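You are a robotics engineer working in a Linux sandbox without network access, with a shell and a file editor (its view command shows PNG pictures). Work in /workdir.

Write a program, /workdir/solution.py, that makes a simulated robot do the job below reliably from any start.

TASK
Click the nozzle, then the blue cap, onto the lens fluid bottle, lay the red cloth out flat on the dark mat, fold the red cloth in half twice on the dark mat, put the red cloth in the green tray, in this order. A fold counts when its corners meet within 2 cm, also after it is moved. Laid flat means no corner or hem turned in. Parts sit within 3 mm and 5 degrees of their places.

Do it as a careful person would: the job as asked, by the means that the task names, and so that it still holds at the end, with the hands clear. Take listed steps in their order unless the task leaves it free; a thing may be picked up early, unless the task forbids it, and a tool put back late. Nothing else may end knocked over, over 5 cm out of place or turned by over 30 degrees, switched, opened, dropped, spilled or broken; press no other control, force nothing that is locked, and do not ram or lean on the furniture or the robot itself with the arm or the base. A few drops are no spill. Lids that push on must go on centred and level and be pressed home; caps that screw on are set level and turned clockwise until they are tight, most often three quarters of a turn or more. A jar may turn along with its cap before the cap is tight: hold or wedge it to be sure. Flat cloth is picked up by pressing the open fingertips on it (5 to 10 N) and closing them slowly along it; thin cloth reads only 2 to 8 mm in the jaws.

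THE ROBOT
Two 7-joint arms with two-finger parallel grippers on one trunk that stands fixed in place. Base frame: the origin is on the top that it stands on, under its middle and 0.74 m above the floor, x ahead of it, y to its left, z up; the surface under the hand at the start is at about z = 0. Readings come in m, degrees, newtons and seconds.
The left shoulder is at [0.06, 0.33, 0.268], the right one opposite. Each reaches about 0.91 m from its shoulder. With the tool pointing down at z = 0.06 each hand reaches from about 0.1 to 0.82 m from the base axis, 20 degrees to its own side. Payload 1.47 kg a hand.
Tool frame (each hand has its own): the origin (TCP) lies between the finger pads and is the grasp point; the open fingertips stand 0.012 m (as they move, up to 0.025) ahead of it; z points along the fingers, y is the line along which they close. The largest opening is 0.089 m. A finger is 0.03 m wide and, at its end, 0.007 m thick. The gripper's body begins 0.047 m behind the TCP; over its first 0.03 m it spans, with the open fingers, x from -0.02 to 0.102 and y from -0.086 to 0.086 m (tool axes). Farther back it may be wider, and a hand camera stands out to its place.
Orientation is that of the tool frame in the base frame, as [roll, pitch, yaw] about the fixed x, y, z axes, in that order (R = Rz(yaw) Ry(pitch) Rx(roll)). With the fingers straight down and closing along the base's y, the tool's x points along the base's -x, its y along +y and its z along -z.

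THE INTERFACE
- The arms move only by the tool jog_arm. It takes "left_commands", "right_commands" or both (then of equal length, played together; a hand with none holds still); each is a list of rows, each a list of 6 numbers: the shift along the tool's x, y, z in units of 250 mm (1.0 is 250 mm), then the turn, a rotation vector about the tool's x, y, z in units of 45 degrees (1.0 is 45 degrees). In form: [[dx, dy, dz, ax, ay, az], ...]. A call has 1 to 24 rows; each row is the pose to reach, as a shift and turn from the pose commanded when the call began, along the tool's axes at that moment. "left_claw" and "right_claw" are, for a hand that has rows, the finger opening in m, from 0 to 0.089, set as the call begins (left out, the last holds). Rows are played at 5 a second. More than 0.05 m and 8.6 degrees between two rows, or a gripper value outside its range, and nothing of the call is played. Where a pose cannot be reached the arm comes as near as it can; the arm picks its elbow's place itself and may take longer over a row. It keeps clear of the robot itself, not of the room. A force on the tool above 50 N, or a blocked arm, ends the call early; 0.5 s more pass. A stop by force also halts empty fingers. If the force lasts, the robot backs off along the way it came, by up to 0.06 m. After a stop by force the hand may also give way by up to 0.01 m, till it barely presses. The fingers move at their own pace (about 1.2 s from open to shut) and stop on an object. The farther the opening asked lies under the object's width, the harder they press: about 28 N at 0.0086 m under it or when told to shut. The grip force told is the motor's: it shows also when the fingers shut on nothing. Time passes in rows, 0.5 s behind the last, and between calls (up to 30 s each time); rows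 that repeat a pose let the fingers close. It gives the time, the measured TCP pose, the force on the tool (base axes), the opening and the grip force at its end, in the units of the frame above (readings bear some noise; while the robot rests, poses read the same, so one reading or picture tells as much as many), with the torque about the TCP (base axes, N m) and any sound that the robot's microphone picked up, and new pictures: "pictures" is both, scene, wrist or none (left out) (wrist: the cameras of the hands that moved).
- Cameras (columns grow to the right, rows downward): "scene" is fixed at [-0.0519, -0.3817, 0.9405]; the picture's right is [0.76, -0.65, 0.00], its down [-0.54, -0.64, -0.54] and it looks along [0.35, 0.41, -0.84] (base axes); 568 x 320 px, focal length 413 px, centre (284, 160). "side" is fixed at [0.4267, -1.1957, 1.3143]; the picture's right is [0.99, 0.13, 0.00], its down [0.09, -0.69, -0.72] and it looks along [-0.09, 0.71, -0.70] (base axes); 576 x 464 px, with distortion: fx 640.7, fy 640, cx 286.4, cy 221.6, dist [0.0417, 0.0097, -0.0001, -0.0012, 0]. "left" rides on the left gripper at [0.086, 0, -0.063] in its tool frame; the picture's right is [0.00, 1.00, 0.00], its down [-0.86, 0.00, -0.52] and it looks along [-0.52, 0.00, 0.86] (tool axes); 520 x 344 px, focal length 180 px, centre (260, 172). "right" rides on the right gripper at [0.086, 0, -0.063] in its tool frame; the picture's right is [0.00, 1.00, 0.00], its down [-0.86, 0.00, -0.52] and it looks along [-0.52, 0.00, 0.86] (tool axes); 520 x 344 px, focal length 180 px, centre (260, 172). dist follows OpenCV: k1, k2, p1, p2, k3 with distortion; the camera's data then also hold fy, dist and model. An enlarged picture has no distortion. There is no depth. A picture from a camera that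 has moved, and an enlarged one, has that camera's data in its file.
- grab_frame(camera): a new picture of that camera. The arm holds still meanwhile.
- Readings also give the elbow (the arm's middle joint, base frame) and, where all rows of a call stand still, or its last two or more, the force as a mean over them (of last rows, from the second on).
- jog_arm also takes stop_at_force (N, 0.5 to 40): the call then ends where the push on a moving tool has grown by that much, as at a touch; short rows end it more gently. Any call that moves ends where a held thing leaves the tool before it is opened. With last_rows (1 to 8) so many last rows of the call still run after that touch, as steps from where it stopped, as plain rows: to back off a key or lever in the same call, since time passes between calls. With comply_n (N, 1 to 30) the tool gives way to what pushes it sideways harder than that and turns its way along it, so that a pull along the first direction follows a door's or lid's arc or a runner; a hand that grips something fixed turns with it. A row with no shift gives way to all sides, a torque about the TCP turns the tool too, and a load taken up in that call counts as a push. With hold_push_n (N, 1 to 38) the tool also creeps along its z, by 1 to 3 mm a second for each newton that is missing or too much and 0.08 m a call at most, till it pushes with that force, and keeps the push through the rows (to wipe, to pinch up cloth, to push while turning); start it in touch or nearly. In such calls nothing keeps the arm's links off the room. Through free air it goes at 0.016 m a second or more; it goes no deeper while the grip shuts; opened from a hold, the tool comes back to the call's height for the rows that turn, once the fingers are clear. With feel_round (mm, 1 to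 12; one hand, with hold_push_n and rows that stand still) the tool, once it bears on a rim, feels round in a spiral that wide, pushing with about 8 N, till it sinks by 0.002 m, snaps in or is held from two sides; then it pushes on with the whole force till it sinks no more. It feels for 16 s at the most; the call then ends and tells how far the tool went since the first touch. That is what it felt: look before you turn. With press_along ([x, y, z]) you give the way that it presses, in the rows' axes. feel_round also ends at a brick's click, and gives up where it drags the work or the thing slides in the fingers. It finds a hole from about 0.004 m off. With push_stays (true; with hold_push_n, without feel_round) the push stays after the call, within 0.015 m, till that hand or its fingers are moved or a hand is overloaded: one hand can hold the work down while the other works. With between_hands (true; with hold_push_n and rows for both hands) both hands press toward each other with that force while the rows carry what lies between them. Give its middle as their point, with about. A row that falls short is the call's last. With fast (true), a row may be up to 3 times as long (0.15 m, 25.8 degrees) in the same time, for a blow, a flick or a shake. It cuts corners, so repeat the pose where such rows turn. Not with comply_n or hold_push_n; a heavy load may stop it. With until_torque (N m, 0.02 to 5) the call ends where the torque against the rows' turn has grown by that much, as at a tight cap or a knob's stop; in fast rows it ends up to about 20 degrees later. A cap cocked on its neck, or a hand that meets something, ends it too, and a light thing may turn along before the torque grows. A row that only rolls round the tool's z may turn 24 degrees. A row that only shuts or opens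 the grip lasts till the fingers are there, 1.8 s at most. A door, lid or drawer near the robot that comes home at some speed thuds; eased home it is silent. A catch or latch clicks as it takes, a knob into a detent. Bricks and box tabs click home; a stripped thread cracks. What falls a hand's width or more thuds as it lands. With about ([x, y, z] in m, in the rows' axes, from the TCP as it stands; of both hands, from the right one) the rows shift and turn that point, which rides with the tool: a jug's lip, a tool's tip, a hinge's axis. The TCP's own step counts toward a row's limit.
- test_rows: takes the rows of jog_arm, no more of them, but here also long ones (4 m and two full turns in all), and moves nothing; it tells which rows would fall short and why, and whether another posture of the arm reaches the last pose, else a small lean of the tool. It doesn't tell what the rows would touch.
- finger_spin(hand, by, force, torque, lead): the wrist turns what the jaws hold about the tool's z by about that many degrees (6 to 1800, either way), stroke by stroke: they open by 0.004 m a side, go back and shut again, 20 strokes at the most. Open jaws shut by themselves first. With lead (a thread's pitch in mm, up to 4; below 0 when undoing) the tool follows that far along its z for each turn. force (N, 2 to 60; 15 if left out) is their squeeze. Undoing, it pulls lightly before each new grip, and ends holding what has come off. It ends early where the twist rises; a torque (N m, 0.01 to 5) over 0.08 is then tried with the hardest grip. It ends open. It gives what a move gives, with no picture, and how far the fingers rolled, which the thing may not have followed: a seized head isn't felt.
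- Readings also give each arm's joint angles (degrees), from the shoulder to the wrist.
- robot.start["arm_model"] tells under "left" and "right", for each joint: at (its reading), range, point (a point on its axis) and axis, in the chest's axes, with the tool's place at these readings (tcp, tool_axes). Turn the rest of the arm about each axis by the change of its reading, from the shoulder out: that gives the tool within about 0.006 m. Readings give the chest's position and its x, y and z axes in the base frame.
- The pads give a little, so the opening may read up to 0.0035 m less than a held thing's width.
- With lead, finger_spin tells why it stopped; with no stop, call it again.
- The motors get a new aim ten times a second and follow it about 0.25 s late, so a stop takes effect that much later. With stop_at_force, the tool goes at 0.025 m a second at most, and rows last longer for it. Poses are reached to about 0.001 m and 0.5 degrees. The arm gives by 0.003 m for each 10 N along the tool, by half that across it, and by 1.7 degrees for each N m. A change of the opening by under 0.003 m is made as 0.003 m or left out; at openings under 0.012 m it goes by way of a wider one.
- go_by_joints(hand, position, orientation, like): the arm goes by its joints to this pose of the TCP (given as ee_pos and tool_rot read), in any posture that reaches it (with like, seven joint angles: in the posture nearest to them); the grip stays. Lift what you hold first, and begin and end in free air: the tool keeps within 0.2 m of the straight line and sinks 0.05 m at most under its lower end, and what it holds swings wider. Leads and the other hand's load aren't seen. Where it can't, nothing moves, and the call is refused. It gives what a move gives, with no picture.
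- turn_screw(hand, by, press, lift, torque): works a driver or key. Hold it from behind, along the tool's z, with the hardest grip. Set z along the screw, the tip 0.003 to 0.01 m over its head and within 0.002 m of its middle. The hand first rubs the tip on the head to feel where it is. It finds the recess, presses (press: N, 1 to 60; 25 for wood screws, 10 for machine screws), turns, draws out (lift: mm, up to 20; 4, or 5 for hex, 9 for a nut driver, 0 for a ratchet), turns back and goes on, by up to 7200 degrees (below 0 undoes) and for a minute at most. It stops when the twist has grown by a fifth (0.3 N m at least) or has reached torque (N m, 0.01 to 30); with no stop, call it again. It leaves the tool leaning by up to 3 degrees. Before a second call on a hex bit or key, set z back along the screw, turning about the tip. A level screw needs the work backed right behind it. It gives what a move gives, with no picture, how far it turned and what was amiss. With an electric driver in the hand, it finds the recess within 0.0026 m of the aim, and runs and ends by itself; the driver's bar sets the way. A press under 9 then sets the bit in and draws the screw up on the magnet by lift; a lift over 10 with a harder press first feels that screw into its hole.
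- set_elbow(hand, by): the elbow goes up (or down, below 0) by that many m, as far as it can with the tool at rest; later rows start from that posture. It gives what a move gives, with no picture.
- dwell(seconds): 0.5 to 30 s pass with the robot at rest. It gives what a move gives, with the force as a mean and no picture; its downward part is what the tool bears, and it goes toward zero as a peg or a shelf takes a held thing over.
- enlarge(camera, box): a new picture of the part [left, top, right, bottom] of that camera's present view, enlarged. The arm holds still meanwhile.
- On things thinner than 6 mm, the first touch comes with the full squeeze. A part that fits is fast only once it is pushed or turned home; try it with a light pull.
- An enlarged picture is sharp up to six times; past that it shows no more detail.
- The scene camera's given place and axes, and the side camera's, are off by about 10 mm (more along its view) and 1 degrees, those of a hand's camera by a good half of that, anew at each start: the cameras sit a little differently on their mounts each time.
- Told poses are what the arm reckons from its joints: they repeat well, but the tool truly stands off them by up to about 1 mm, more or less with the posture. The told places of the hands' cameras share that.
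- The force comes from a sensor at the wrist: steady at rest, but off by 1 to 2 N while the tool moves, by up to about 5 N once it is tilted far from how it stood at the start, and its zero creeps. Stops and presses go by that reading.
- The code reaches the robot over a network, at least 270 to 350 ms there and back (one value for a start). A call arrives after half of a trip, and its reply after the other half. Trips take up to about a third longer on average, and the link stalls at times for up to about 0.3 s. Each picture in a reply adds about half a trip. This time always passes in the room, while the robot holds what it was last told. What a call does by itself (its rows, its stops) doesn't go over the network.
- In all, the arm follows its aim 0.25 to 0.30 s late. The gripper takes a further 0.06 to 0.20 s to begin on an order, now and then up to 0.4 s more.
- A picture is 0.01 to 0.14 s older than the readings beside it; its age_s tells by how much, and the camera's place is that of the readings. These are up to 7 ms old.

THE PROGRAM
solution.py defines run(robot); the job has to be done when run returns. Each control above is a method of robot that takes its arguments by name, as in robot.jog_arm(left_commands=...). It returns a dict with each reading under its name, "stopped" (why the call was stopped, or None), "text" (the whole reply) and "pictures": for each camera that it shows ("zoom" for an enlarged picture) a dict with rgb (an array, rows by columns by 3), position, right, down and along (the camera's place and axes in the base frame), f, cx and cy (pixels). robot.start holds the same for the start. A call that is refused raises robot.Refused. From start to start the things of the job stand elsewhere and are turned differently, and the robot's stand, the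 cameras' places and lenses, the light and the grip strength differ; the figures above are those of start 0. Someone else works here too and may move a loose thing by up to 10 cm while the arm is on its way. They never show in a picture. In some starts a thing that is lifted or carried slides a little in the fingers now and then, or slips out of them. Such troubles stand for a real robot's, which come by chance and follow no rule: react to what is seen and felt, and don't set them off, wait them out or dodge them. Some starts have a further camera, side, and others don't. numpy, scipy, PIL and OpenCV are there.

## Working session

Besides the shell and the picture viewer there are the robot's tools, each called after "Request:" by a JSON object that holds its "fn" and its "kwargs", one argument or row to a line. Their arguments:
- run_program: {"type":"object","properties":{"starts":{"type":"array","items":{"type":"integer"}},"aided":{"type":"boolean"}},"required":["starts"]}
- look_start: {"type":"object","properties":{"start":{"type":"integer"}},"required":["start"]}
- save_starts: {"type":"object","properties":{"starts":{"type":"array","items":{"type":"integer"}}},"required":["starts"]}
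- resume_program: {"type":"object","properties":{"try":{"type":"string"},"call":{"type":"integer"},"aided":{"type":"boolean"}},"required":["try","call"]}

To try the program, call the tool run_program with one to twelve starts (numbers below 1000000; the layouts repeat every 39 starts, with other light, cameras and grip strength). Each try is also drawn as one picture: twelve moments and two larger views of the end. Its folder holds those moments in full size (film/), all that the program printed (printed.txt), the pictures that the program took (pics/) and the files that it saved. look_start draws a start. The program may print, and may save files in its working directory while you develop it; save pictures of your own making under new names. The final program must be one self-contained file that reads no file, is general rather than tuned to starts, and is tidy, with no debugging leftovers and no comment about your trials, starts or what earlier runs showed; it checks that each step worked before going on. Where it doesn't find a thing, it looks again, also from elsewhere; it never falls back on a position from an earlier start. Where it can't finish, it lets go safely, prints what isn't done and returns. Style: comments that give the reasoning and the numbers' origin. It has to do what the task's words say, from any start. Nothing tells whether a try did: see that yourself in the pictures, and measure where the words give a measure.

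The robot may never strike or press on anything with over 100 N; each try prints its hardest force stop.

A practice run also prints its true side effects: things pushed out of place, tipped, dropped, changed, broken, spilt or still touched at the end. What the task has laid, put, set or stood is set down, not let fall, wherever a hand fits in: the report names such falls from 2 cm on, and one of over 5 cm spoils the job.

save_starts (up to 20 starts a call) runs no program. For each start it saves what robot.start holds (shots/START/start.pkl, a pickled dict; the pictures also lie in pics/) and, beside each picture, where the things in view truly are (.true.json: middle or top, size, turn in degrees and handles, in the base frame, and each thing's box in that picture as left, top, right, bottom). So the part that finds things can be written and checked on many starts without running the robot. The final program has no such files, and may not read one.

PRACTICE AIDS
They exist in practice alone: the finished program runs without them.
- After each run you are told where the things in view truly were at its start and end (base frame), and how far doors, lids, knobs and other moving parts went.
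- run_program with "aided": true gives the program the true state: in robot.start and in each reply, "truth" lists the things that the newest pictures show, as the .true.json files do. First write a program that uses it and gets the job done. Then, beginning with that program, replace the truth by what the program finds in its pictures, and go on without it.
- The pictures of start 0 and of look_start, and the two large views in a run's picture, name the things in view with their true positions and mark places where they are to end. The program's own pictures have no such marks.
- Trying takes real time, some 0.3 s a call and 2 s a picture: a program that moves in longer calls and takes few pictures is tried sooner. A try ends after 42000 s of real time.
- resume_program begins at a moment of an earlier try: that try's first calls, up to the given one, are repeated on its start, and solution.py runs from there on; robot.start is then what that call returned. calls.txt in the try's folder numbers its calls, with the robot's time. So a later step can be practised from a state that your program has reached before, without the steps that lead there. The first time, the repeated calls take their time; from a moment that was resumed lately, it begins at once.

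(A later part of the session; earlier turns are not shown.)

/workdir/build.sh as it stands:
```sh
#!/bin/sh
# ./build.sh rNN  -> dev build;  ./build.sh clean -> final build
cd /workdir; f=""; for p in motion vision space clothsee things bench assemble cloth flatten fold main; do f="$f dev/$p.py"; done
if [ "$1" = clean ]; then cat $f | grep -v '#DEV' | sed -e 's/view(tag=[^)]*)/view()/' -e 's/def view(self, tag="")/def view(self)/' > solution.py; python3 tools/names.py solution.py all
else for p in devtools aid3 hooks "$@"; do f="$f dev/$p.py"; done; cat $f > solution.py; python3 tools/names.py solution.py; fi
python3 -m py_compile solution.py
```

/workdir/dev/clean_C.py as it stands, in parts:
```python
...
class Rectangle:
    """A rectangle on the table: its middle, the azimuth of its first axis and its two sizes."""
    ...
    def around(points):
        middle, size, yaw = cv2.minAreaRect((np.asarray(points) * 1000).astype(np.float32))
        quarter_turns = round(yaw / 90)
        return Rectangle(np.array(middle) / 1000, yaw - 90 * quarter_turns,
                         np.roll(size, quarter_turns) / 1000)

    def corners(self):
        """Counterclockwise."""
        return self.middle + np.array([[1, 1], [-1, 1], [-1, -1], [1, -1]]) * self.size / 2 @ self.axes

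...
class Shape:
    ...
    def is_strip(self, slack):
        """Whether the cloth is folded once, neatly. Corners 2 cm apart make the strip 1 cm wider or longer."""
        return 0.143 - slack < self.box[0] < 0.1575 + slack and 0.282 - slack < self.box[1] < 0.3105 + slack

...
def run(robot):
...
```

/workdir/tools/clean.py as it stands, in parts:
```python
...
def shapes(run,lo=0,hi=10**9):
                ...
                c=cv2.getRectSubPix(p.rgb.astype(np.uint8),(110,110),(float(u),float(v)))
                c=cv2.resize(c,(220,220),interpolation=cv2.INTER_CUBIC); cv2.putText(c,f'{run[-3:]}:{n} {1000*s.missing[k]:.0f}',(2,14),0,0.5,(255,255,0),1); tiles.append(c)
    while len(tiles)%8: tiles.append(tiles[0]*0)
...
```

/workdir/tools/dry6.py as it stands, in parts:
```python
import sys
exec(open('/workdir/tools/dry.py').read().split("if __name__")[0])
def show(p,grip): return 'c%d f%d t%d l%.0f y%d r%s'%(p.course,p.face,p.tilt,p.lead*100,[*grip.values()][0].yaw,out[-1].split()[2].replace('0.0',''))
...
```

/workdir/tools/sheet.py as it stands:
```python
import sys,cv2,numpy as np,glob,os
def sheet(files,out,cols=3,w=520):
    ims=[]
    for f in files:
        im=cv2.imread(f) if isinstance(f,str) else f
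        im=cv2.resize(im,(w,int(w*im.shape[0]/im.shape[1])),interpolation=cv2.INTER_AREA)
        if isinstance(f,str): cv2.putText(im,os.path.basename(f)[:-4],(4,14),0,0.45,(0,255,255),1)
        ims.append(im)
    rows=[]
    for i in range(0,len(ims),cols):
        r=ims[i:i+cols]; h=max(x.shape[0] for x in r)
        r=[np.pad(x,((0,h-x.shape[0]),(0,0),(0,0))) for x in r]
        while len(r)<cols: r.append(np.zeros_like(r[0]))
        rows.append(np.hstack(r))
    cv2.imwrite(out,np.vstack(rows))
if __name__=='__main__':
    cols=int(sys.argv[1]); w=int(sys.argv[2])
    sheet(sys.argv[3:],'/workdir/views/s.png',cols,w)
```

```bash
cd /workdir; cut -d'|' -f1 runs/120_start200/log.txt | uniq -f1 | sed -n 10,100p; python3 tools/sheet.py 7 230 $(ls runs/120_start200/pics/*zoom.png)
```

```text
245.7 [0.4388, -0.1708, 0.3362] 0.0884 [-0.6, -0.1, 0.4] 
247.5 [0.4559, -0.0914, 0.3368] 0.0884 [-1.1, -0.3, 0.6] 
250.8 [0.2245, -0.1491, 0.2764] 0.0884 [-0.5, -0.1, 0.1] 
252.8 [0.2245, -0.1491, 0.2765] 0.0884 [-0.6, -0.2, 0.1] 
258.2 [0.382, -0.1233, 0.2] 0.0884 [-0.5, -0.3, 0.3] 
260.1 [0.3819, -0.1236, 0.1997] 0.0452 [-0.8, -0.1, 0.3] 
261.9 [0.3811, -0.124, 0.1296] 0.0452 [-0.6, -0.1, 0.4] 
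264.2 [0.3812, -0.1239, 0.1298] 0.0452 [-0.7, -0.2, 0.4] 
265.5 [0.3812, -0.1239, 0.1654] 0.0452 [-0.6, -0.3, 0.0] 
267.2 [0.3816, -0.124, 0.2004] 0.0887 [-1.0, -0.5, 0.3] 
271.5 [0.384, -0.123, 0.1997] 0.0887 [-0.7, -0.3, 0.0] 
273.4 [0.3842, -0.123, 0.1995] 0.0452 [-0.8, -0.3, 0.4] 
275.2 [0.3832, -0.1221, 0.13] 0.0452 [-0.9, -0.5, 0.6] 
277.9 [0.3856, -0.1227, 0.1301] 0.0452 [-0.7, -0.4, 0.4] 
284.4 [0.3861, -0.1236, 0.0309] 0.0452 [-0.4, -0.5, 0.3] 
285.6 [0.3861, -0.1235, 0.031] 0.0452 [-0.3, -0.4, 0.4] 
287.3 [0.386, -0.1235, 0.031] 0.0245 [-1.0, -0.2, 0.8] 
290.9 [0.4652, 0.1003, 0.1608] 0.0245 [-0.4, -0.4, 0.2] 
292.1 [0.4652, 0.1002, 0.1607] 0.0245 [-0.5, -0.4, 0.2] 
297.6 [0.4656, 0.1005, 0.0461] 0.0245 [-0.5, -0.3, 0.5] 
300.8 [0.4658, 0.1003, 0.0307] 0.0245 [-0.3, -0.4, 0.8] 
302.4 [0.4658, 0.1003, 0.0307] 0.0456 [-0.5, -0.5, 0.5] 
304.5 [0.4658, 0.1007, 0.1652] 0.0456 [-0.5, -0.3, 0.3] 
305.6 [0.4662, 0.1008, 0.2008] 0.0456 [-0.5, -0.4, 0.3] 
307.5 [0.4657, 0.1008, 0.2002] 0.0884 [-0.6, -0.5, 0.2] 
310.1 [0.1511, -0.0099, 0.2766] 0.0884 [-0.6, -0.3, 0.2] 
313.2 [0.4589, 0.0724, 0.2769] 0.0884 [-0.5, -0.5, 0.5] 
318.5 [0.473, 0.0977, 0.1999] 0.0884 [-0.5, -0.3, 0.4] 
320.4 [0.4732, 0.0966, 0.2003] 0.0449 [-0.5, 0.0, 0.2] 
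322.2 [0.4731, 0.0968, 0.1297] 0.0449 [-0.3, -0.2, 0.3] 
325.0 [0.4704, 0.0969, 0.1297] 0.0449 [-0.3, -0.1, 0.3] 
331.4 [0.4704, 0.0965, 0.0309] 0.0449 [-0.6, -0.3, 0.3] 
332.7 [0.47, 0.0979, 0.0306] 0.0449 [-0.6, -0.3, 0.6] 
334.3 [0.4701, 0.0978, 0.0306] 0.0231 [-0.5, -0.3, 0.6] 
337.8 [0.4657, 0.0991, 0.1603] 0.0 [-0.7, -0.4, 0.0] 
342.8 [0.4478, 0.1076, 0.1603] 0.0 [-0.9, -0.3, 0.3] 
343.8 [0.4474, 0.1079, 0.1997] 0.0 [-0.8, 0.1, 0.3] 
346.1 [0.4476, 0.1079, 0.2] 0.0884 [-0.8, -0.2, 0.4] 
348.4 [0.1508, -0.0092, 0.2761] 0.0884 [-0.6, -0.2, -0.2] 
352.2 [0.472, 0.0683, 0.2767] 0.0884 [-0.4, -0.4, 0.1] 
357.2 [0.523, 0.0492, 0.2] 0.0884 [-1.0, -0.1, 0.4] 
359.1 [0.523, 0.0493, 0.1998] 0.0445 [-1.1, -0.1, 0.6] 
360.9 [0.5225, 0.0501, 0.1299] 0.0445 [-1.2, 0.0, 0.1] 
363.6 [0.5225, 0.0509, 0.13] 0.0445 [-1.3, -0.1, 0.4] 
370.0 [0.5221, 0.0505, 0.0313] 0.0445 [-1.0, -0.1, 0.8] 
371.3 [0.5221, 0.0504, 0.0313] 0.0445 [-1.0, -0.2, 0.8] 
372.9 [0.5221, 0.0505, 0.0313] 0.0235 [-1.0, 0.0, 0.8] 
378.4 [0.4478, 0.1085, 0.1604] 0.0235 [-1.1, -0.2, 0.4] 
381.5 [0.4472, 0.108, 0.1598] 0.0235 [-0.7, 0.4, 0.5] 
387.6 [0.4475, 0.1073, 0.0329] 0.0235 [-0.7, 0.4, 0.4] 
389.8 [0.4472, 0.1079, 0.0261] 0.0235 [-0.5, 0.4, 1.2] 
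391.2 [0.4472, 0.1079, 0.0261] 0.0449 [-0.5, 0.5, 0.8] 
393.2 [0.4471, 0.1077, 0.1647] 0.0449 [-0.6, 0.2, 0.9] 
395.9 [0.4475, 0.1084, 0.1998] 0.0449 [-1.2, 0.1, 0.0] 
397.7 [0.448, 0.1078, 0.1999] 0.0887 [-1.0, 0.0, 0.2] 
400.1 [0.151, -0.0089, 0.2771] 0.0887 [-1.0, -0.2, 0.1] 
```

View /workdir/views/s.png

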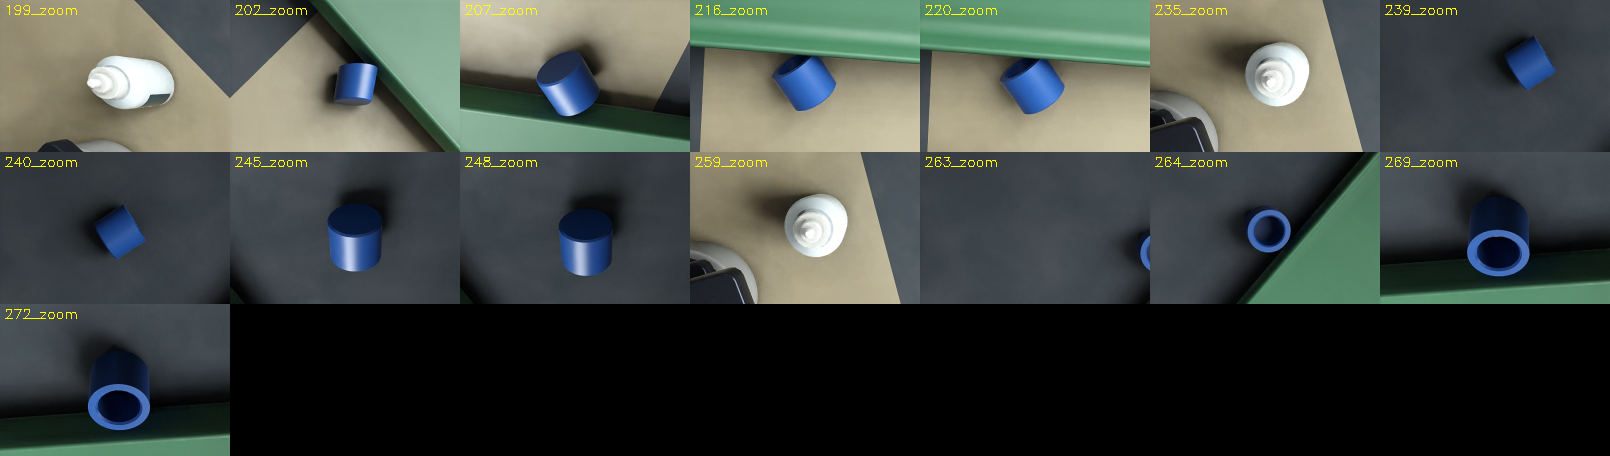

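```bash
cd /workdir; ./build.sh clean; cmp solution.py dev/clean_C.py; grep -n "DEV\|LOG(\|open(" solution.py | head; python3 -c "import solution"; grep -n "^PATIENCE" solution.py
```

```text
804:    def is_open(self, picture, waist, axis):
1081:                axis = axis * np.sign(facing) * (-1 if part.is_open(close, waist, axis * np.sign(facing)) else 1)
1726:                elif not self.lies_open(shape):
1735:    def lies_open(self, shape):
1621:PATIENCE = 2300     # seconds of the robot's time after which no new attempt on the cloth is begun
```

Request:
{"fn": "run_program", "kwargs": {
  "starts": [235,238,241,244,247,250,253,256,259,262,265,268]
}}

```text
start 235: the program ran to its end; ended at 2333 s after 1219 calls; force stops 0; side effects: none; picture: runs/121_start235/film.png
truly, at the start (base frame, m): lens fluid bottle middle [0.261, -0.082, 0.037], turned -107.0 degrees; white dropper nozzle middle [0.107, 0.08, 0.014], turned 165.0 degrees; blue dropper cap middle [0.266, -0.152, 0.01], turned 27.0 degrees; red cloth middle [0.202, -0.256, 0.014], its own corners [[0.129, -0.196, 0.002], [0.093, -0.235, 0.001], [0.185, -0.386, 0.001], [0.311, -0.322, 0.001]], 29% lying open; dark mat top [0.355, 0.23, 0.0], turned 90.0 degrees; cloth tray top [0.499, -0.165, 0.004], turned -78.0 degrees; green tray middle [0.499, -0.165, 0.011], turned -78.0 degrees; pegged wooden platter middle [0.255, -0.57, 0.019], turned -90.0 degrees
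truly, at the end (base frame, m): lens fluid bottle middle [0.255, -0.081, 0.037], turned -109.0 degrees; white dropper nozzle middle [0.255, -0.081, 0.08], turned 127.0 degrees; blue dropper cap middle [0.255, -0.081, 0.088], turned 156.0 degrees; red cloth middle [0.343, 0.18, 0.003], its own corners [[0.469, 0.33, 0.001], [0.26, 0.294, 0.002], [0.281, 0.027, 0.003], [0.473, 0.058, 0.009]], 78% lying open; dark mat top [0.355, 0.23, 0.0], turned 90.0 degrees; cloth tray top [0.499, -0.162, 0.004], turned -78.0 degrees; folded green t-shirt middle [0.255, 0.601, 0.03], turned -89.0 degrees; folded orange t-shirt middle [0.261, 0.606, 0.01], turned -91.0 degrees; pegged wooden platter middle [0.255, -0.57, 0.019], turned -90.0 degrees; small yellow t-shirt middle [0.539, 0.62, 0.035], its own corners (two of the hem, then the upper outer ends) [[0.441, 0.598, 0.002], [0.531, 0.584, 0.001], [0.61, 0.549, 0.001], [0.504, 0.718, 0.001]], the middle of its top edge [0.636, 0.659, 0.008], 23% lying open; green tray middle [0.499, -0.162, 0.011], turned -78.0 degrees; nylon glide ring middle [0.07, -0.495, 0.006], turned 90.0 degrees; brass collar middle [0.07, -0.585, 0.004], turned 90.0 degrees
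Trying again: the packet has slipped on its way to the tray
Stopped: the cloth would not lie flat. Not done: lay the cloth out flat; fold the cloth twice; put the cloth in the tray.

start 238: the program ran to its end; ended at 654 s after 361 calls; force stops 0; side effects: none; picture: runs/121_start238/film.png
truly, at the start (base frame, m): lens fluid bottle middle [0.334, -0.086, 0.037], turned -135.0 degrees; white dropper nozzle middle [0.213, -0.155, 0.014], turned 49.0 degrees; blue dropper cap middle [0.15, -0.017, 0.01], turned 162.0 degrees; red cloth middle [0.255, -0.299, 0.017], its own corners [[0.171, -0.231, 0.006], [0.192, -0.301, 0.001], [0.268, -0.43, 0.001], [0.379, -0.32, 0.003]], 28% lying open; dark mat top [0.405, 0.18, 0.0], turned 90.0 degrees; cloth tray top [0.546, -0.214, 0.004], turned -85.0 degrees; green tray middle [0.546, -0.214, 0.011], turned -85.0 degrees; pegged wooden platter middle [0.305, -0.62, 0.019], turned -90.0 degrees
truly, at the end (base frame, m): lens fluid bottle middle [0.333, -0.09, 0.037], turned -136.0 degrees; white dropper nozzle middle [0.333, -0.09, 0.08], turned 12.0 degrees; blue dropper cap middle [0.333, -0.09, 0.088], turned 129.0 degrees; red cloth middle [0.549, -0.207, 0.007], its own corners [[0.502, -0.121, 0.005], [0.494, -0.12, 0.005], [0.49, -0.124, 0.006], [0.499, -0.13, 0.005]], 27% lying open; dark mat top [0.405, 0.18, 0.0], turned 90.0 degrees; cloth tray top [0.546, -0.214, 0.004], turned -85.0 degrees; folded green t-shirt middle [0.305, 0.551, 0.03], turned -89.0 degrees; folded orange t-shirt middle [0.311, 0.556, 0.01], turned -91.0 degrees; pegged wooden platter middle [0.305, -0.62, 0.019], turned -90.0 degrees; nylon glide ring middle [0.12, -0.545, 0.006], turned 90.0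 degrees; green tray middle [0.546, -0.214, 0.011], turned -85.0 degrees; small yellow t-shirt middle [0.589, 0.57, 0.035], its own corners (two of the hem, then the upper outer ends) [[0.491, 0.548, 0.002], [0.581, 0.534, 0.001], [0.66, 0.499, 0.001], [0.554, 0.668, 0.001]], the middle of its top edge [0.686, 0.609, 0.008], 23% lying open; brass collar middle [0.12, -0.635, 0.004], turned 90.0 degrees

start 241: the program ran to its end; ended at 2328 s after 1189 calls; force stops 0; side effects: none; picture: runs/121_start241/film.png
truly, at the start (base frame, m): lens fluid bottle middle [0.282, -0.086, 0.037], turned -90.0 degrees; white dropper nozzle middle [0.219, -0.109, 0.014], turned 65.0 degrees; blue dropper cap middle [0.157, -0.174, 0.01], turned -83.0 degrees; red cloth middle [0.253, -0.299, 0.016], its own corners [[0.167, -0.235, 0.01], [0.219, -0.281, 0.001], [0.233, -0.427, 0.001], [0.378, -0.292, 0.001]], 31% lying open; dark mat top [0.355, 0.18, 0.0], turned 90.0 degrees; cloth tray top [0.527, -0.219, 0.004], turned -115.0 degrees; green tray middle [0.527, -0.219, 0.011], turned -115.0 degrees; window handle middle [0.729, -0.544, 0.537], turned to 0.0 degrees (shut 0.0, open 90.0)
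truly, at the end (base frame, m): lens fluid bottle middle [0.284, -0.085, 0.037], turned -91.0 degrees; white dropper nozzle middle [0.284, -0.085, 0.08], turned -73.0 degrees; blue dropper cap middle [0.284, -0.085, 0.088], turned -118.0 degrees; red cloth middle [0.4, 0.143, 0.002], its own corners [[0.487, 0.293, 0.01], [0.501, 0.007, 0.013], [0.276, -0.015, 0.001], [0.255, 0.264, 0.008]], 85% lying open; dark mat top [0.355, 0.18, 0.0], turned 90.0 degrees; cloth tray top [0.527, -0.219, 0.004], turned -115.0 degrees; folded green t-shirt middle [0.255, 0.551, 0.03], turned -89.0 degrees; folded orange t-shirt middle [0.261, 0.556, 0.01], turned -91.0 degrees; small yellow t-shirt middle [0.539, 0.57, 0.035], its own corners (two of the hem, then the upper outer ends) [[0.441, 0.548, 0.002], [0.531, 0.534, 0.001], [0.61, 0.499, 0.001], [0.504, 0.668, 0.001]], the middle of its top edge [0.636, 0.609, 0.008], 23% lying open; pegged wooden platter middle [0.255, -0.62, 0.019], turned -90.0 degrees; green tray middle [0.527, -0.219, 0.011], turned -115.0 degrees; nylon glide ring middle [0.07, -0.545, 0.006], turned 90.0 degrees
truly, parts that move: window handle turns from 0 (shut) to 90 (open) degrees: 0 at the start, 0 to 0 on the way, 0 at the end
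Trying again: the second fold is askew
Trying again: the packet has slipped on its way to the tray
Stopped: the cloth would not lie flat. Not done: lay the cloth out flat; fold the cloth twice; put the cloth in the tray.

start 244: the program ran to its end; ended at 1973 s after 999 calls; force stops 0; side effects: none; picture: runs/121_start244/film.png
truly, at the start (base frame, m): lens fluid bottle middle [0.244, -0.098, 0.037], turned -67.0 degrees; white dropper nozzle middle [0.056, -0.167, 0.014], turned -65.0 degrees; blue dropper cap middle [0.172, -0.03, 0.01], turned 47.0 degrees; red cloth middle [0.238, -0.243, 0.017], its own corners [[0.153, -0.178, 0.005], [0.189, -0.248, 0.001], [0.229, -0.37, 0.001], [0.372, -0.255, 0.001]], 31% lying open; dark mat top [0.355, 0.23, 0.0], turned 90.0 degrees; cloth tray top [0.526, -0.136, 0.004], turned -94.0 degrees; green tray middle [0.526, -0.136, 0.011], turned -94.0 degrees
truly, at the end (base frame, m): lens fluid bottle middle [0.249, -0.103, 0.037], turned -67.0 degrees; white dropper nozzle middle [0.249, -0.103, 0.08], turned -86.0 degrees; blue dropper cap middle [0.249, -0.103, 0.088], turned -2.0 degrees; red cloth middle [0.536, -0.118, 0.008], its own corners [[0.486, -0.039, 0.009], [0.482, -0.042, 0.009], [0.478, -0.04, 0.008], [0.475, -0.038, 0.005]], 27% lying open; dark mat top [0.355, 0.23, 0.0], turned 90.0 degrees; cloth tray top [0.526, -0.136, 0.004], turned -94.0 degrees; folded green t-shirt middle [0.255, 0.601, 0.03], turned -89.0 degrees; folded orange t-shirt middle [0.261, 0.607, 0.01], turned -91.0 degrees; pegged wooden platter middle [0.255, -0.57, 0.019], turned -90.0 degrees; small yellow t-shirt middle [0.538, 0.62, 0.035], its own corners (two of the hem, then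 the upper outer ends) [[0.441, 0.599, 0.002], [0.531, 0.585, 0.001], [0.61, 0.549, 0.001], [0.504, 0.718, 0.001]], the middle of its top edge [0.636, 0.659, 0.008], 23% lying open; nylon glide ring middle [0.07, -0.495, 0.006], turned 90.0 degrees; green tray middle [0.526, -0.136, 0.011], turned -94.0 degrees
Trying again: the second fold is askew

start 247: the program ran to its end; ended at 658 s after 351 calls; force stops 0; side effects: none; picture: runs/121_start247/film.png
truly, at the start (base frame, m): lens fluid bottle middle [0.074, -0.145, 0.037], turned -53.0 degrees; white dropper nozzle middle [0.221, -0.095, 0.014], turned -164.0 degrees; blue dropper cap middle [0.138, -0.162, 0.01], turned 97.0 degrees; red cloth middle [0.253, -0.249, 0.016], its own corners [[0.167, -0.185, 0.01], [0.219, -0.231, 0.001], [0.233, -0.377, 0.001], [0.378, -0.242, 0.001]], 31% lying open; dark mat top [0.355, 0.23, 0.0], turned 90.0 degrees; cloth tray top [0.546, -0.085, 0.004], turned -80.0 degrees; pegged wooden platter middle [0.255, -0.57, 0.019], turned -90.0 degrees
truly, at the end (base frame, m): lens fluid bottle middle [0.07, -0.143, 0.037], turned -54.0 degrees; white dropper nozzle middle [0.07, -0.143, 0.08], turned -158.0 degrees; blue dropper cap middle [0.07, -0.143, 0.088], turned 138.0 degrees; red cloth middle [0.554, -0.074, 0.008], its own corners [[0.521, 0.014, 0.005], [0.508, 0.016, 0.007], [0.506, 0.015, 0.008], [0.508, 0.003, 0.005]], 27% lying open; dark mat top [0.355, 0.23, 0.0], turned 90.0 degrees; cloth tray top [0.546, -0.085, 0.004], turned -80.0 degrees; folded green t-shirt middle [0.255, 0.601, 0.03], turned -89.0 degrees; folded orange t-shirt middle [0.261, 0.606, 0.01], turned -91.0 degrees; pegged wooden platter middle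 [0.255, -0.57, 0.019], turned -90.0 degrees; small yellow t-shirt middle [0.539, 0.62, 0.035], its own corners (two of the hem, then the upper outer ends) [[0.441, 0.598, 0.002], [0.531, 0.584, 0.001], [0.61, 0.549, 0.001], [0.504, 0.718, 0.001]], the middle of its top edge [0.636, 0.659, 0.008], 23% lying open; nylon glide ring middle [0.07, -0.495, 0.006], turned 90.0 degrees; brass collar middle [0.07, -0.585, 0.004], turned 90.0 degrees

start 250: the program ran to its end; ended at 1056 s after 550 calls; force stops 0; side effects: none; picture: runs/121_start250/film.png
truly, at the start (base frame, m): lens fluid bottle middle [0.319, -0.033, 0.037], turned 82.0 degrees; white dropper nozzle middle [0.147, 0.013, 0.014], turned 63.0 degrees; blue dropper cap middle [0.145, -0.074, 0.01], turned -27.0 degrees; red cloth middle [0.266, -0.246, 0.015], its own corners [[0.185, -0.185, 0.005], [0.142, -0.219, 0.001], [0.256, -0.378, 0.001], [0.39, -0.297, 0.002]], 33% lying open; dark mat top [0.405, 0.23, 0.0], turned 90.0 degrees; cloth tray top [0.571, -0.143, 0.004], turned -63.0 degrees; green tray middle [0.571, -0.143, 0.011], turned -63.0 degrees
truly, at the end (base frame, m): lens fluid bottle middle [0.323, -0.036, 0.037], turned 83.0 degrees; white dropper nozzle middle [0.323, -0.036, 0.08], turned 36.0 degrees; blue dropper cap middle [0.323, -0.036, 0.088], turned -52.0 degrees; red cloth middle [0.573, -0.132, 0.008], its own corners [[0.574, -0.033, 0.005], [0.547, -0.045, 0.009], [0.562, -0.035, 0.006], [0.57, -0.032, 0.005]], 27% lying open; dark mat top [0.405, 0.23, 0.0], turned 90.0 degrees; cloth tray top [0.571, -0.143, 0.004], turned -63.0 degrees; folded green t-shirt middle [0.305, 0.601, 0.03], turned -89.0 degrees; folded orange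 t-shirt middle [0.311, 0.607, 0.01], turned -91.0 degrees; pegged wooden platter middle [0.305, -0.57, 0.019], turned -90.0 degrees; nylon glide ring middle [0.12, -0.495, 0.006], turned 90.0 degrees; small yellow t-shirt middle [0.588, 0.62, 0.035], its own corners (two of the hem, then the upper outer ends) [[0.491, 0.599, 0.002], [0.581, 0.585, 0.001], [0.66, 0.55, 0.001], [0.554, 0.718, 0.001]], the middle of its top edge [0.686, 0.659, 0.008], 23% lying open; brass collar middle [0.12, -0.585, 0.004], turned 90.0 degrees; green tray middle [0.571, -0.143, 0.011], turned -63.0 degrees

start 253: the program ran to its end; ended at 668 s after 379 calls; force stops 0; side effects: none; picture: runs/121_start253/film.png
truly, at the start (base frame, m): lens fluid bottle middle [0.21, -0.084, 0.037], turned 160.0 degrees; white dropper nozzle middle [0.317, -0.089, 0.014], turned 106.0 degrees; blue dropper cap middle [0.065, -0.078, 0.01], turned 168.0 degrees; red cloth middle [0.282, -0.295, 0.016], its own corners [[0.199, -0.232, 0.001], [0.243, -0.3, 0.003], [0.268, -0.425, 0.001], [0.416, -0.324, 0.001]], 31% lying open; dark mat top [0.405, 0.18, 0.0], turned 90.0 degrees; cloth tray top [0.569, -0.175, 0.004], turned -67.0 degrees; green tray middle [0.569, -0.175, 0.011], turned -67.0 degrees; pegged wooden platter middle [0.305, -0.62, 0.019], turned -90.0 degrees
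truly, at the end (base frame, m): lens fluid bottle middle [0.208, -0.084, 0.037], turned 161.0 degrees; white dropper nozzle middle [0.208, -0.084, 0.08], turned 124.0 degrees; blue dropper cap middle [0.208, -0.084, 0.088], turned -122.0 degrees; red cloth middle [0.574, -0.168, 0.007], its own corners [[0.574, -0.071, 0.005], [0.564, -0.068, 0.005], [0.566, -0.068, 0.005], [0.561, -0.076, 0.005]], 27% lying open; dark mat top [0.405, 0.18, 0.0], turned 90.0 degrees; cloth tray top [0.569, -0.175, 0.004], turned -67.0 degrees; folded green t-shirt middle [0.305, 0.551, 0.03], turned -89.0 degrees; folded orange t-shirt middle [0.311, 0.556, 0.01], turned -91.0 degrees; pegged wooden platter middle [0.305, -0.62, 0.019], turned -90.0 degrees; nylon glide ring middle [0.12, -0.545, 0.006], turned 90.0 degrees; small yellow t-shirt middle [0.589, 0.57, 0.035], its own corners (two of the hem, then the upper outer ends) [[0.491, 0.548, 0.002], [0.581, 0.534, 0.001], [0.66, 0.499, 0.001], [0.554, 0.668, 0.001]], the middle of its top edge [0.686, 0.609, 0.008], 23% lying open; green tray middle [0.569, -0.175, 0.011], turned -67.0 degrees; brass collar middle [0.12, -0.635, 0.004], turned 90.0 degrees

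start 256: the program ran to its end; ended at 2346 s after 1108 calls; force stops 0; side effects: none; picture: runs/121_start256/film.png
truly, at the start (base frame, m): lens fluid bottle middle [0.323, -0.135, 0.037], turned 177.0 degrees; white dropper nozzle middle [0.348, -0.072, 0.014], turned -137.0 degrees; blue dropper cap middle [0.226, -0.105, 0.01], turned 157.0 degrees; red cloth middle [0.261, -0.256, 0.019], its own corners [[0.176, -0.188, 0.001], [0.228, -0.244, 0.001], [0.259, -0.371, 0.001], [0.386, -0.28, 0.001]], 28% lying open; dark mat top [0.405, 0.23, 0.0], turned 90.0 degrees; cloth tray top [0.514, -0.052, 0.004], turned -93.0 degrees; green tray middle [0.514, -0.052, 0.011], turned -93.0 degrees
truly, at the end (base frame, m): lens fluid bottle middle [0.323, -0.142, 0.037], turned 176.0 degrees; white dropper nozzle middle [0.323, -0.142, 0.08], turned -143.0 degrees; blue dropper cap middle [0.323, -0.142, 0.088], turned 68.0 degrees; red cloth middle [0.355, 0.276, 0.005], its own corners [[0.294, 0.148, 0.002], [0.48, 0.162, 0.007], [0.465, 0.406, 0.001], [0.267, 0.354, 0.002]], 70% lying open; dark mat top [0.405, 0.23, 0.0], turned 90.0 degrees; cloth tray top [0.514, -0.052, 0.004], turned -93.0 degrees; folded green t-shirt middle [0.305, 0.601, 0.03], turned -89.0 degrees; folded orange t-shirt middle [0.311, 0.607, 0.01], turned -91.0 degrees; pegged wooden platter middle [0.305, -0.57, 0.019], turned -90.0 degrees; nylon glide ring middle [0.12, -0.495, 0.006], turned 90.0 degrees; small yellow t-shirt middle [0.588, 0.62, 0.035], its own corners (two of the hem, then the upper outer ends) [[0.491, 0.599, 0.002], [0.581, 0.585, 0.001], [0.66, 0.55, 0.001], [0.554, 0.718, 0.001]], the middle of its top edge [0.686, 0.659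, 0.008], 23% lying open; brass collar middle [0.12, -0.585, 0.004], turned 90.0 degrees
Trying again: the second fold is askew
Stopped: the cloth would not lie flat. Not done: lay the cloth out flat; fold the cloth twice; put the cloth in the tray.

start 259: the program ran to its end; ended at 740 s after 398 calls; force stops 0; side effects: none; picture: runs/121_start259/film.png
truly, at the start (base frame, m): lens fluid bottle middle [0.306, -0.036, 0.037], turned 66.0 degrees; white dropper nozzle middle [0.059, 0.089, 0.014], turned 155.0 degrees; blue dropper cap middle [0.316, -0.115, 0.01], turned -132.0 degrees; red cloth middle [0.221, -0.227, 0.017], its own corners [[0.149, -0.159, 0.001], [0.181, -0.246, 0.001], [0.21, -0.346, 0.001], [0.339, -0.263, 0.001]], 28% lying open; dark mat top [0.355, 0.23, 0.0], turned 90.0 degrees; cloth tray top [0.515, -0.124, 0.004], turned -70.0 degrees; green tray middle [0.515, -0.124, 0.011], turned -70.0 degrees
truly, at the end (base frame, m): lens fluid bottle middle [0.304, -0.04, 0.037], turned 69.0 degrees; white dropper nozzle middle [0.304, -0.04, 0.08], turned 118.0 degrees; blue dropper cap middle [0.304, -0.04, 0.088], turned -21.0 degrees; red cloth middle [0.514, -0.118, 0.008], its own corners [[0.501, -0.022, 0.01], [0.506, -0.02, 0.01], [0.491, -0.027, 0.005], [0.502, -0.021, 0.01]], 27% lying open; dark mat top [0.355, 0.23, 0.0], turned 90.0 degrees; cloth tray top [0.515, -0.124, 0.004], turned -70.0 degrees; folded green t-shirt middle [0.255, 0.601, 0.03], turned -89.0 degrees; folded orange t-shirt middle [0.261, 0.607, 0.01], turned -91.0 degrees; pegged wooden platter middle [0.255, -0.57, 0.019], turned -90.0 degrees; small yellow t-shirt middle [0.538, 0.62, 0.035], its own corners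 (two of the hem, then the upper outer ends) [[0.441, 0.599, 0.002], [0.531, 0.585, 0.001], [0.61, 0.549, 0.001], [0.504, 0.718, 0.001]], the middle of its top edge [0.636, 0.659, 0.008], 23% lying open; nylon glide ring middle [0.07, -0.495, 0.006], turned 90.0 degrees; green tray middle [0.515, -0.124, 0.011], turned -70.0 degrees; brass collar middle [0.07, -0.585, 0.004], turned 90.0 degrees

start 262: the program ran to its end; ended at 2007 s after 1032 calls; force stops 0; side effects: none; picture: runs/121_start262/film.png
truly, at the start (base frame, m): lens fluid bottle middle [0.222, -0.048, 0.037], turned 12.0 degrees; white dropper nozzle middle [0.257, -0.113, 0.014], turned -81.0 degrees; blue dropper cap middle [0.113, -0.085, 0.01], turned -26.0 degrees; red cloth middle [0.253, -0.249, 0.016], its own corners [[0.167, -0.185, 0.01], [0.219, -0.231, 0.001], [0.233, -0.377, 0.001], [0.378, -0.242, 0.001]], 31% lying open; dark mat top [0.355, 0.23, 0.0], turned 90.0 degrees; cloth tray top [0.527, -0.166, 0.004], turned -95.0 degrees; green tray middle [0.527, -0.166, 0.011], turned -95.0 degrees; pegged wooden platter middle [0.255, -0.57, 0.019], turned -90.0 degrees; window handle middle [0.729, -0.494, 0.537], turned to 0.0 degrees (shut 0.0, open 90.0)
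truly, at the end (base frame, m): lens fluid bottle middle [0.224, -0.053, 0.037], turned 10.0 degrees; white dropper nozzle middle [0.224, -0.053, 0.08], turned 73.0 degrees; blue dropper cap middle [0.224, -0.053, 0.088], turned -47.0 degrees; red cloth middle [0.539, -0.153, 0.008], its own corners [[0.49, -0.071, 0.005], [0.483, -0.077, 0.006], [0.476, -0.078, 0.008], [0.483, -0.073, 0.005]], 27% lying open; dark mat top [0.355, 0.23, 0.0], turned 90.0 degrees; cloth tray top [0.527, -0.166, 0.004], turned -95.0 degrees; folded green t-shirt middle [0.255, 0.601, 0.03], turned -89.0 degrees; folded orange t-shirt middle [0.261, 0.606, 0.01], turned -91.0 degrees; pegged wooden platter middle [0.255, -0.57, 0.019], turned -90.0 degrees; small yellow t-shirt middle [0.539, 0.62, 0.035], its own corners (two of the hem, then the upper outer ends) [[0.441, 0.598, 0.002], [0.531, 0.584, 0.001], [0.61, 0.549, 0.001], [0.504, 0.718, 0.001]], the middle of its top edge [0.636, 0.659, 0.008], 23% lying open; nylon glide ring middle [0.07, -0.495, 0.006], turned 90.0 degrees; green tray middle [0.527, -0.166, 0.011], turned -95.0 degrees; brass collar middle [0.07, -0.585, 0.004], turned 90.0 degrees
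truly, parts that move: window handle turns from 0 (shut) to 90 (open) degrees: 0 at the start, 0 to 0 on the way, 0 at the end
Trying again: the second fold is askew

start 265: the program ran to its end; ended at 2199 s after 1102 calls; force stops 0; side effects: none; picture: runs/121_start265/film.png
truly, at the start (base frame, m): lens fluid bottle middle [0.098, 0.026, 0.037], turned -87.0 degrees; white dropper nozzle middle [0.296, -0.107, 0.014], turned -61.0 degrees; blue dropper cap middle [0.172, -0.053, 0.01], turned 162.0 degrees; red cloth middle [0.258, -0.307, 0.016], its own corners [[0.182, -0.226, 0.009], [0.21, -0.287, 0.001], [0.251, -0.443, 0.001], [0.322, -0.288, 0.013]], 27% lying open; dark mat top [0.405, 0.18, 0.0], turned 90.0 degrees; cloth tray top [0.543, -0.151, 0.004], turned -98.0 degrees; green tray middle [0.543, -0.151, 0.011], turned -98.0 degrees
truly, at the end (base frame, m): lens fluid bottle middle [0.101, 0.019, 0.037], turned -86.0 degrees; white dropper nozzle middle [0.101, 0.019, 0.08], turned -60.0 degrees; blue dropper cap middle [0.101, 0.019, 0.088], turned -150.0 degrees; red cloth middle [0.546, -0.14, 0.008], its own corners [[0.497, -0.057, 0.01], [0.487, -0.057, 0.01], [0.483, -0.061, 0.015], [0.484, -0.071, 0.005]], 26% lying open; dark mat top [0.405, 0.18, 0.0], turned 90.0 degrees; cloth tray top [0.543, -0.151, 0.004], turned -98.0 degrees; folded green t-shirt middle [0.305, 0.551, 0.03], turned -89.0 degrees; folded orange t-shirt middle [0.311, 0.557, 0.01], turned -91.0 degrees; pegged wooden platter middle [0.305, -0.62, 0.019], turned -90.0 degrees; nylon glide ring middle [0.12, -0.545, 0.006], turned 90.0 degrees; small yellow t-shirt middle [0.588, 0.57, 0.035], its own corners (two of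 the hem, then the upper outer ends) [[0.491, 0.549, 0.002], [0.581, 0.535, 0.001], [0.66, 0.5, 0.001], [0.554, 0.668, 0.001]], the middle of its top edge [0.686, 0.609, 0.008], 23% lying open; green tray middle [0.543, -0.151, 0.011], turned -98.0 degrees; brass collar middle [0.12, -0.635, 0.004], turned 90.0 degrees
Trying again: the second fold is askew

start 268: the program ran to its end; ended at 691 s after 398 calls; force stops 0; side effects: none; picture: runs/121_start268/film.png
truly, at the start (base frame, m): lens fluid bottle middle [0.283, -0.112, 0.037], turned 14.0 degrees; white dropper nozzle middle [0.097, 0.067, 0.014], turned 58.0 degrees; blue dropper cap middle [0.157, -0.095, 0.01], turned -1.0 degrees; red cloth middle [0.22, -0.252, 0.014], its own corners [[0.15, -0.183, 0.002], [0.15, -0.251, 0.001], [0.228, -0.393, 0.001], [0.31, -0.227, 0.001]], 29% lying open; dark mat top [0.355, 0.23, 0.0], turned 90.0 degrees; cloth tray top [0.509, -0.049, 0.004], turned -110.0 degrees; green tray middle [0.509, -0.049, 0.011], turned -110.0 degrees
truly, at the end (base frame, m): lens fluid bottle middle [0.281, -0.114, 0.037], turned 14.0 degrees; white dropper nozzle middle [0.281, -0.114, 0.08], turned 29.0 degrees; blue dropper cap middle [0.281, -0.114, 0.088], turned -33.0 degrees; red cloth middle [0.507, -0.04, 0.008], its own corners [[0.467, 0.048, 0.008], [0.458, 0.039, 0.005], [0.451, 0.043, 0.011], [0.454, 0.048, 0.01]], 27% lying open; dark mat top [0.355, 0.23, 0.0], turned 90.0 degrees; cloth tray top [0.509, -0.049, 0.004], turned -110.0 degrees; folded green t-shirt middle [0.255, 0.601, 0.03], turned -89.0 degrees; folded orange t-shirt middle [0.261, 0.607, 0.01], turned -91.0 degrees; pegged wooden platter middle [0.255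, -0.57, 0.019], turned -90.0 degrees; small yellow t-shirt middle [0.538, 0.62, 0.035], its own corners (two of the hem, then the upper outer ends) [[0.441, 0.599, 0.002], [0.531, 0.585, 0.001], [0.61, 0.549, 0.001], [0.504, 0.718, 0.001]], the middle of its top edge [0.636, 0.659, 0.008], 23% lying open; nylon glide ring middle [0.07, -0.495, 0.006], turned 90.0 degrees; brass collar middle [0.07, -0.585, 0.004], turned 90.0 degrees
```

```bash
cd /workdir; cat > /tmp/p.py <<'E'
import sys; sys.path.insert(0,'/workdir/tools'); sys.path.insert(0,'/workdir')
import clean as C, solution as S, numpy as np, cv2
from PIL import Image
from multiprocessing import Pool
def one(run):
    tiles=[]; out=[]; on=False
    for n,s,p,mat in C.shapes(run,200,900):
        if not on and s.is_strip(0.005) and s.layered: on=True
        elif on and (s.box[1]>0.215 and not s.is_strip(0.01)): break
        if on:
            bare=-min(map(s.depth,S.Rectangle.around(s.line).corners()))
            out.append('%d:%.0f/%.0f/%.0f'%(n,*(1000*s.box),1000*bare))
            c=cv2.resize(p.rgb.astype(np.uint8),(190,160),interpolation=cv2.INTER_AREA); cv2.putText(c,f'{run[-3:]}:{n}',(2,14),0,0.5,(255,255,0),1); tiles.append(c)
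    tiles=(tiles+[np.zeros((160,190,3),np.uint8)]*9)[:9]
    return run+' '+' '.join(out),np.hstack(tiles)
runs=['121_start%d'%k for k in (241,244,256,262,265,235,250,238,247,253,259,268)]+['118_start%d'%k for k in (203,206,209,212,215,218,221,230,233)]
R=Pool(6).map(one,runs)
for r in R: print(r[0])
Image.fromarray(np.vstack([r[1] for r in R[:7]])).save('/workdir/views/s.png')
E
time python3 /tmp/p.py
```

```text
121_start241 310:150/301/9 357:158/181/23 376:167/172/21 396:164/171/18 415:165/174/20 434:161/173/16 453:161/172/16 456:161/172/15
121_start244 467:150/300/8 499:147/151/11 518:157/165/18 536:160/162/14 555:163/175/26 574:163/176/27 593:163/170/21 596:164/170/21 614:153/162/19 639:108/173/31 673:125/144/34 698:106/161/32
121_start256 303:151/304/8 350:148/188/51 353:148/187/51
121_start262 413:150/305/11 469:153/298/12 489:150/169/10 508:151/176/12 522:151/176/12 539:161/175/22 555:163/175/24 572:163/175/24 575:163/175/24 630:151/165/27 656:170/182/45 683:184/189/50
121_start265 476:150/304/15 507:152/159/18 524:153/156/20 540:152/155/19 559:155/183/23 562:155/183/25 618:134/194/54 646:195/211/73
121_start235 321:150/303/13 380:151/164/16 400:157/157/15 420:155/157/13 439:151/159/9 523:147/150/17
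121_start250 538:151/299/6 558:152/153/12 577:149/153/6
121_start238 322:150/297/8 343:155/156/12 362:153/156/9 382:151/155/7
121_start247 311:151/297/6 332:155/158/14 351:153/154/9 370:157/157/11
121_start253 327:152/300/8 359:152/157/11 379:153/154/9 398:151/154/8
121_start259 329:153/301/9 361:157/162/11 380:154/161/11 399:156/159/10 419:154/157/9
121_start268 350:150/296/7 397:151/152/6 416:152/153/7
118_start203 299:153/302/15 320:162/162/16 339:152/153/9 359:153/157/10 378:156/166/18 397:153/160/12 483:151/167/24
118_start206 328:151/302/8 349:151/155/7 368:153/159/9 387:154/161/12 406:150/159/6
118_start209 355:148/300/16 402:149/152/5 421:153/154/8
118_start212 486:152/299/5 506:153/154/5 525:155/155/9 544:153/156/8
118_start215 343:150/300/7 366:151/155/7 386:153/155/7
118_start218 335:149/301/7 355:152/159/10 375:150/156/8
118_start221 300:150/300/6 321:159/165/21 340:152/162/15 360:154/157/13 379:153/155/11
118_start230 270:152/306/9 318:157/158/11 338:156/162/13 357:154/159/10
118_start233 291:150/299/7 341:159/178/28 358:161/178/27 375:160/179/30 378:160/179/29 434:140/290/63 461:147/294/22
real	0m16.265s
user	0m29.971s
sys	0m1.027s
```

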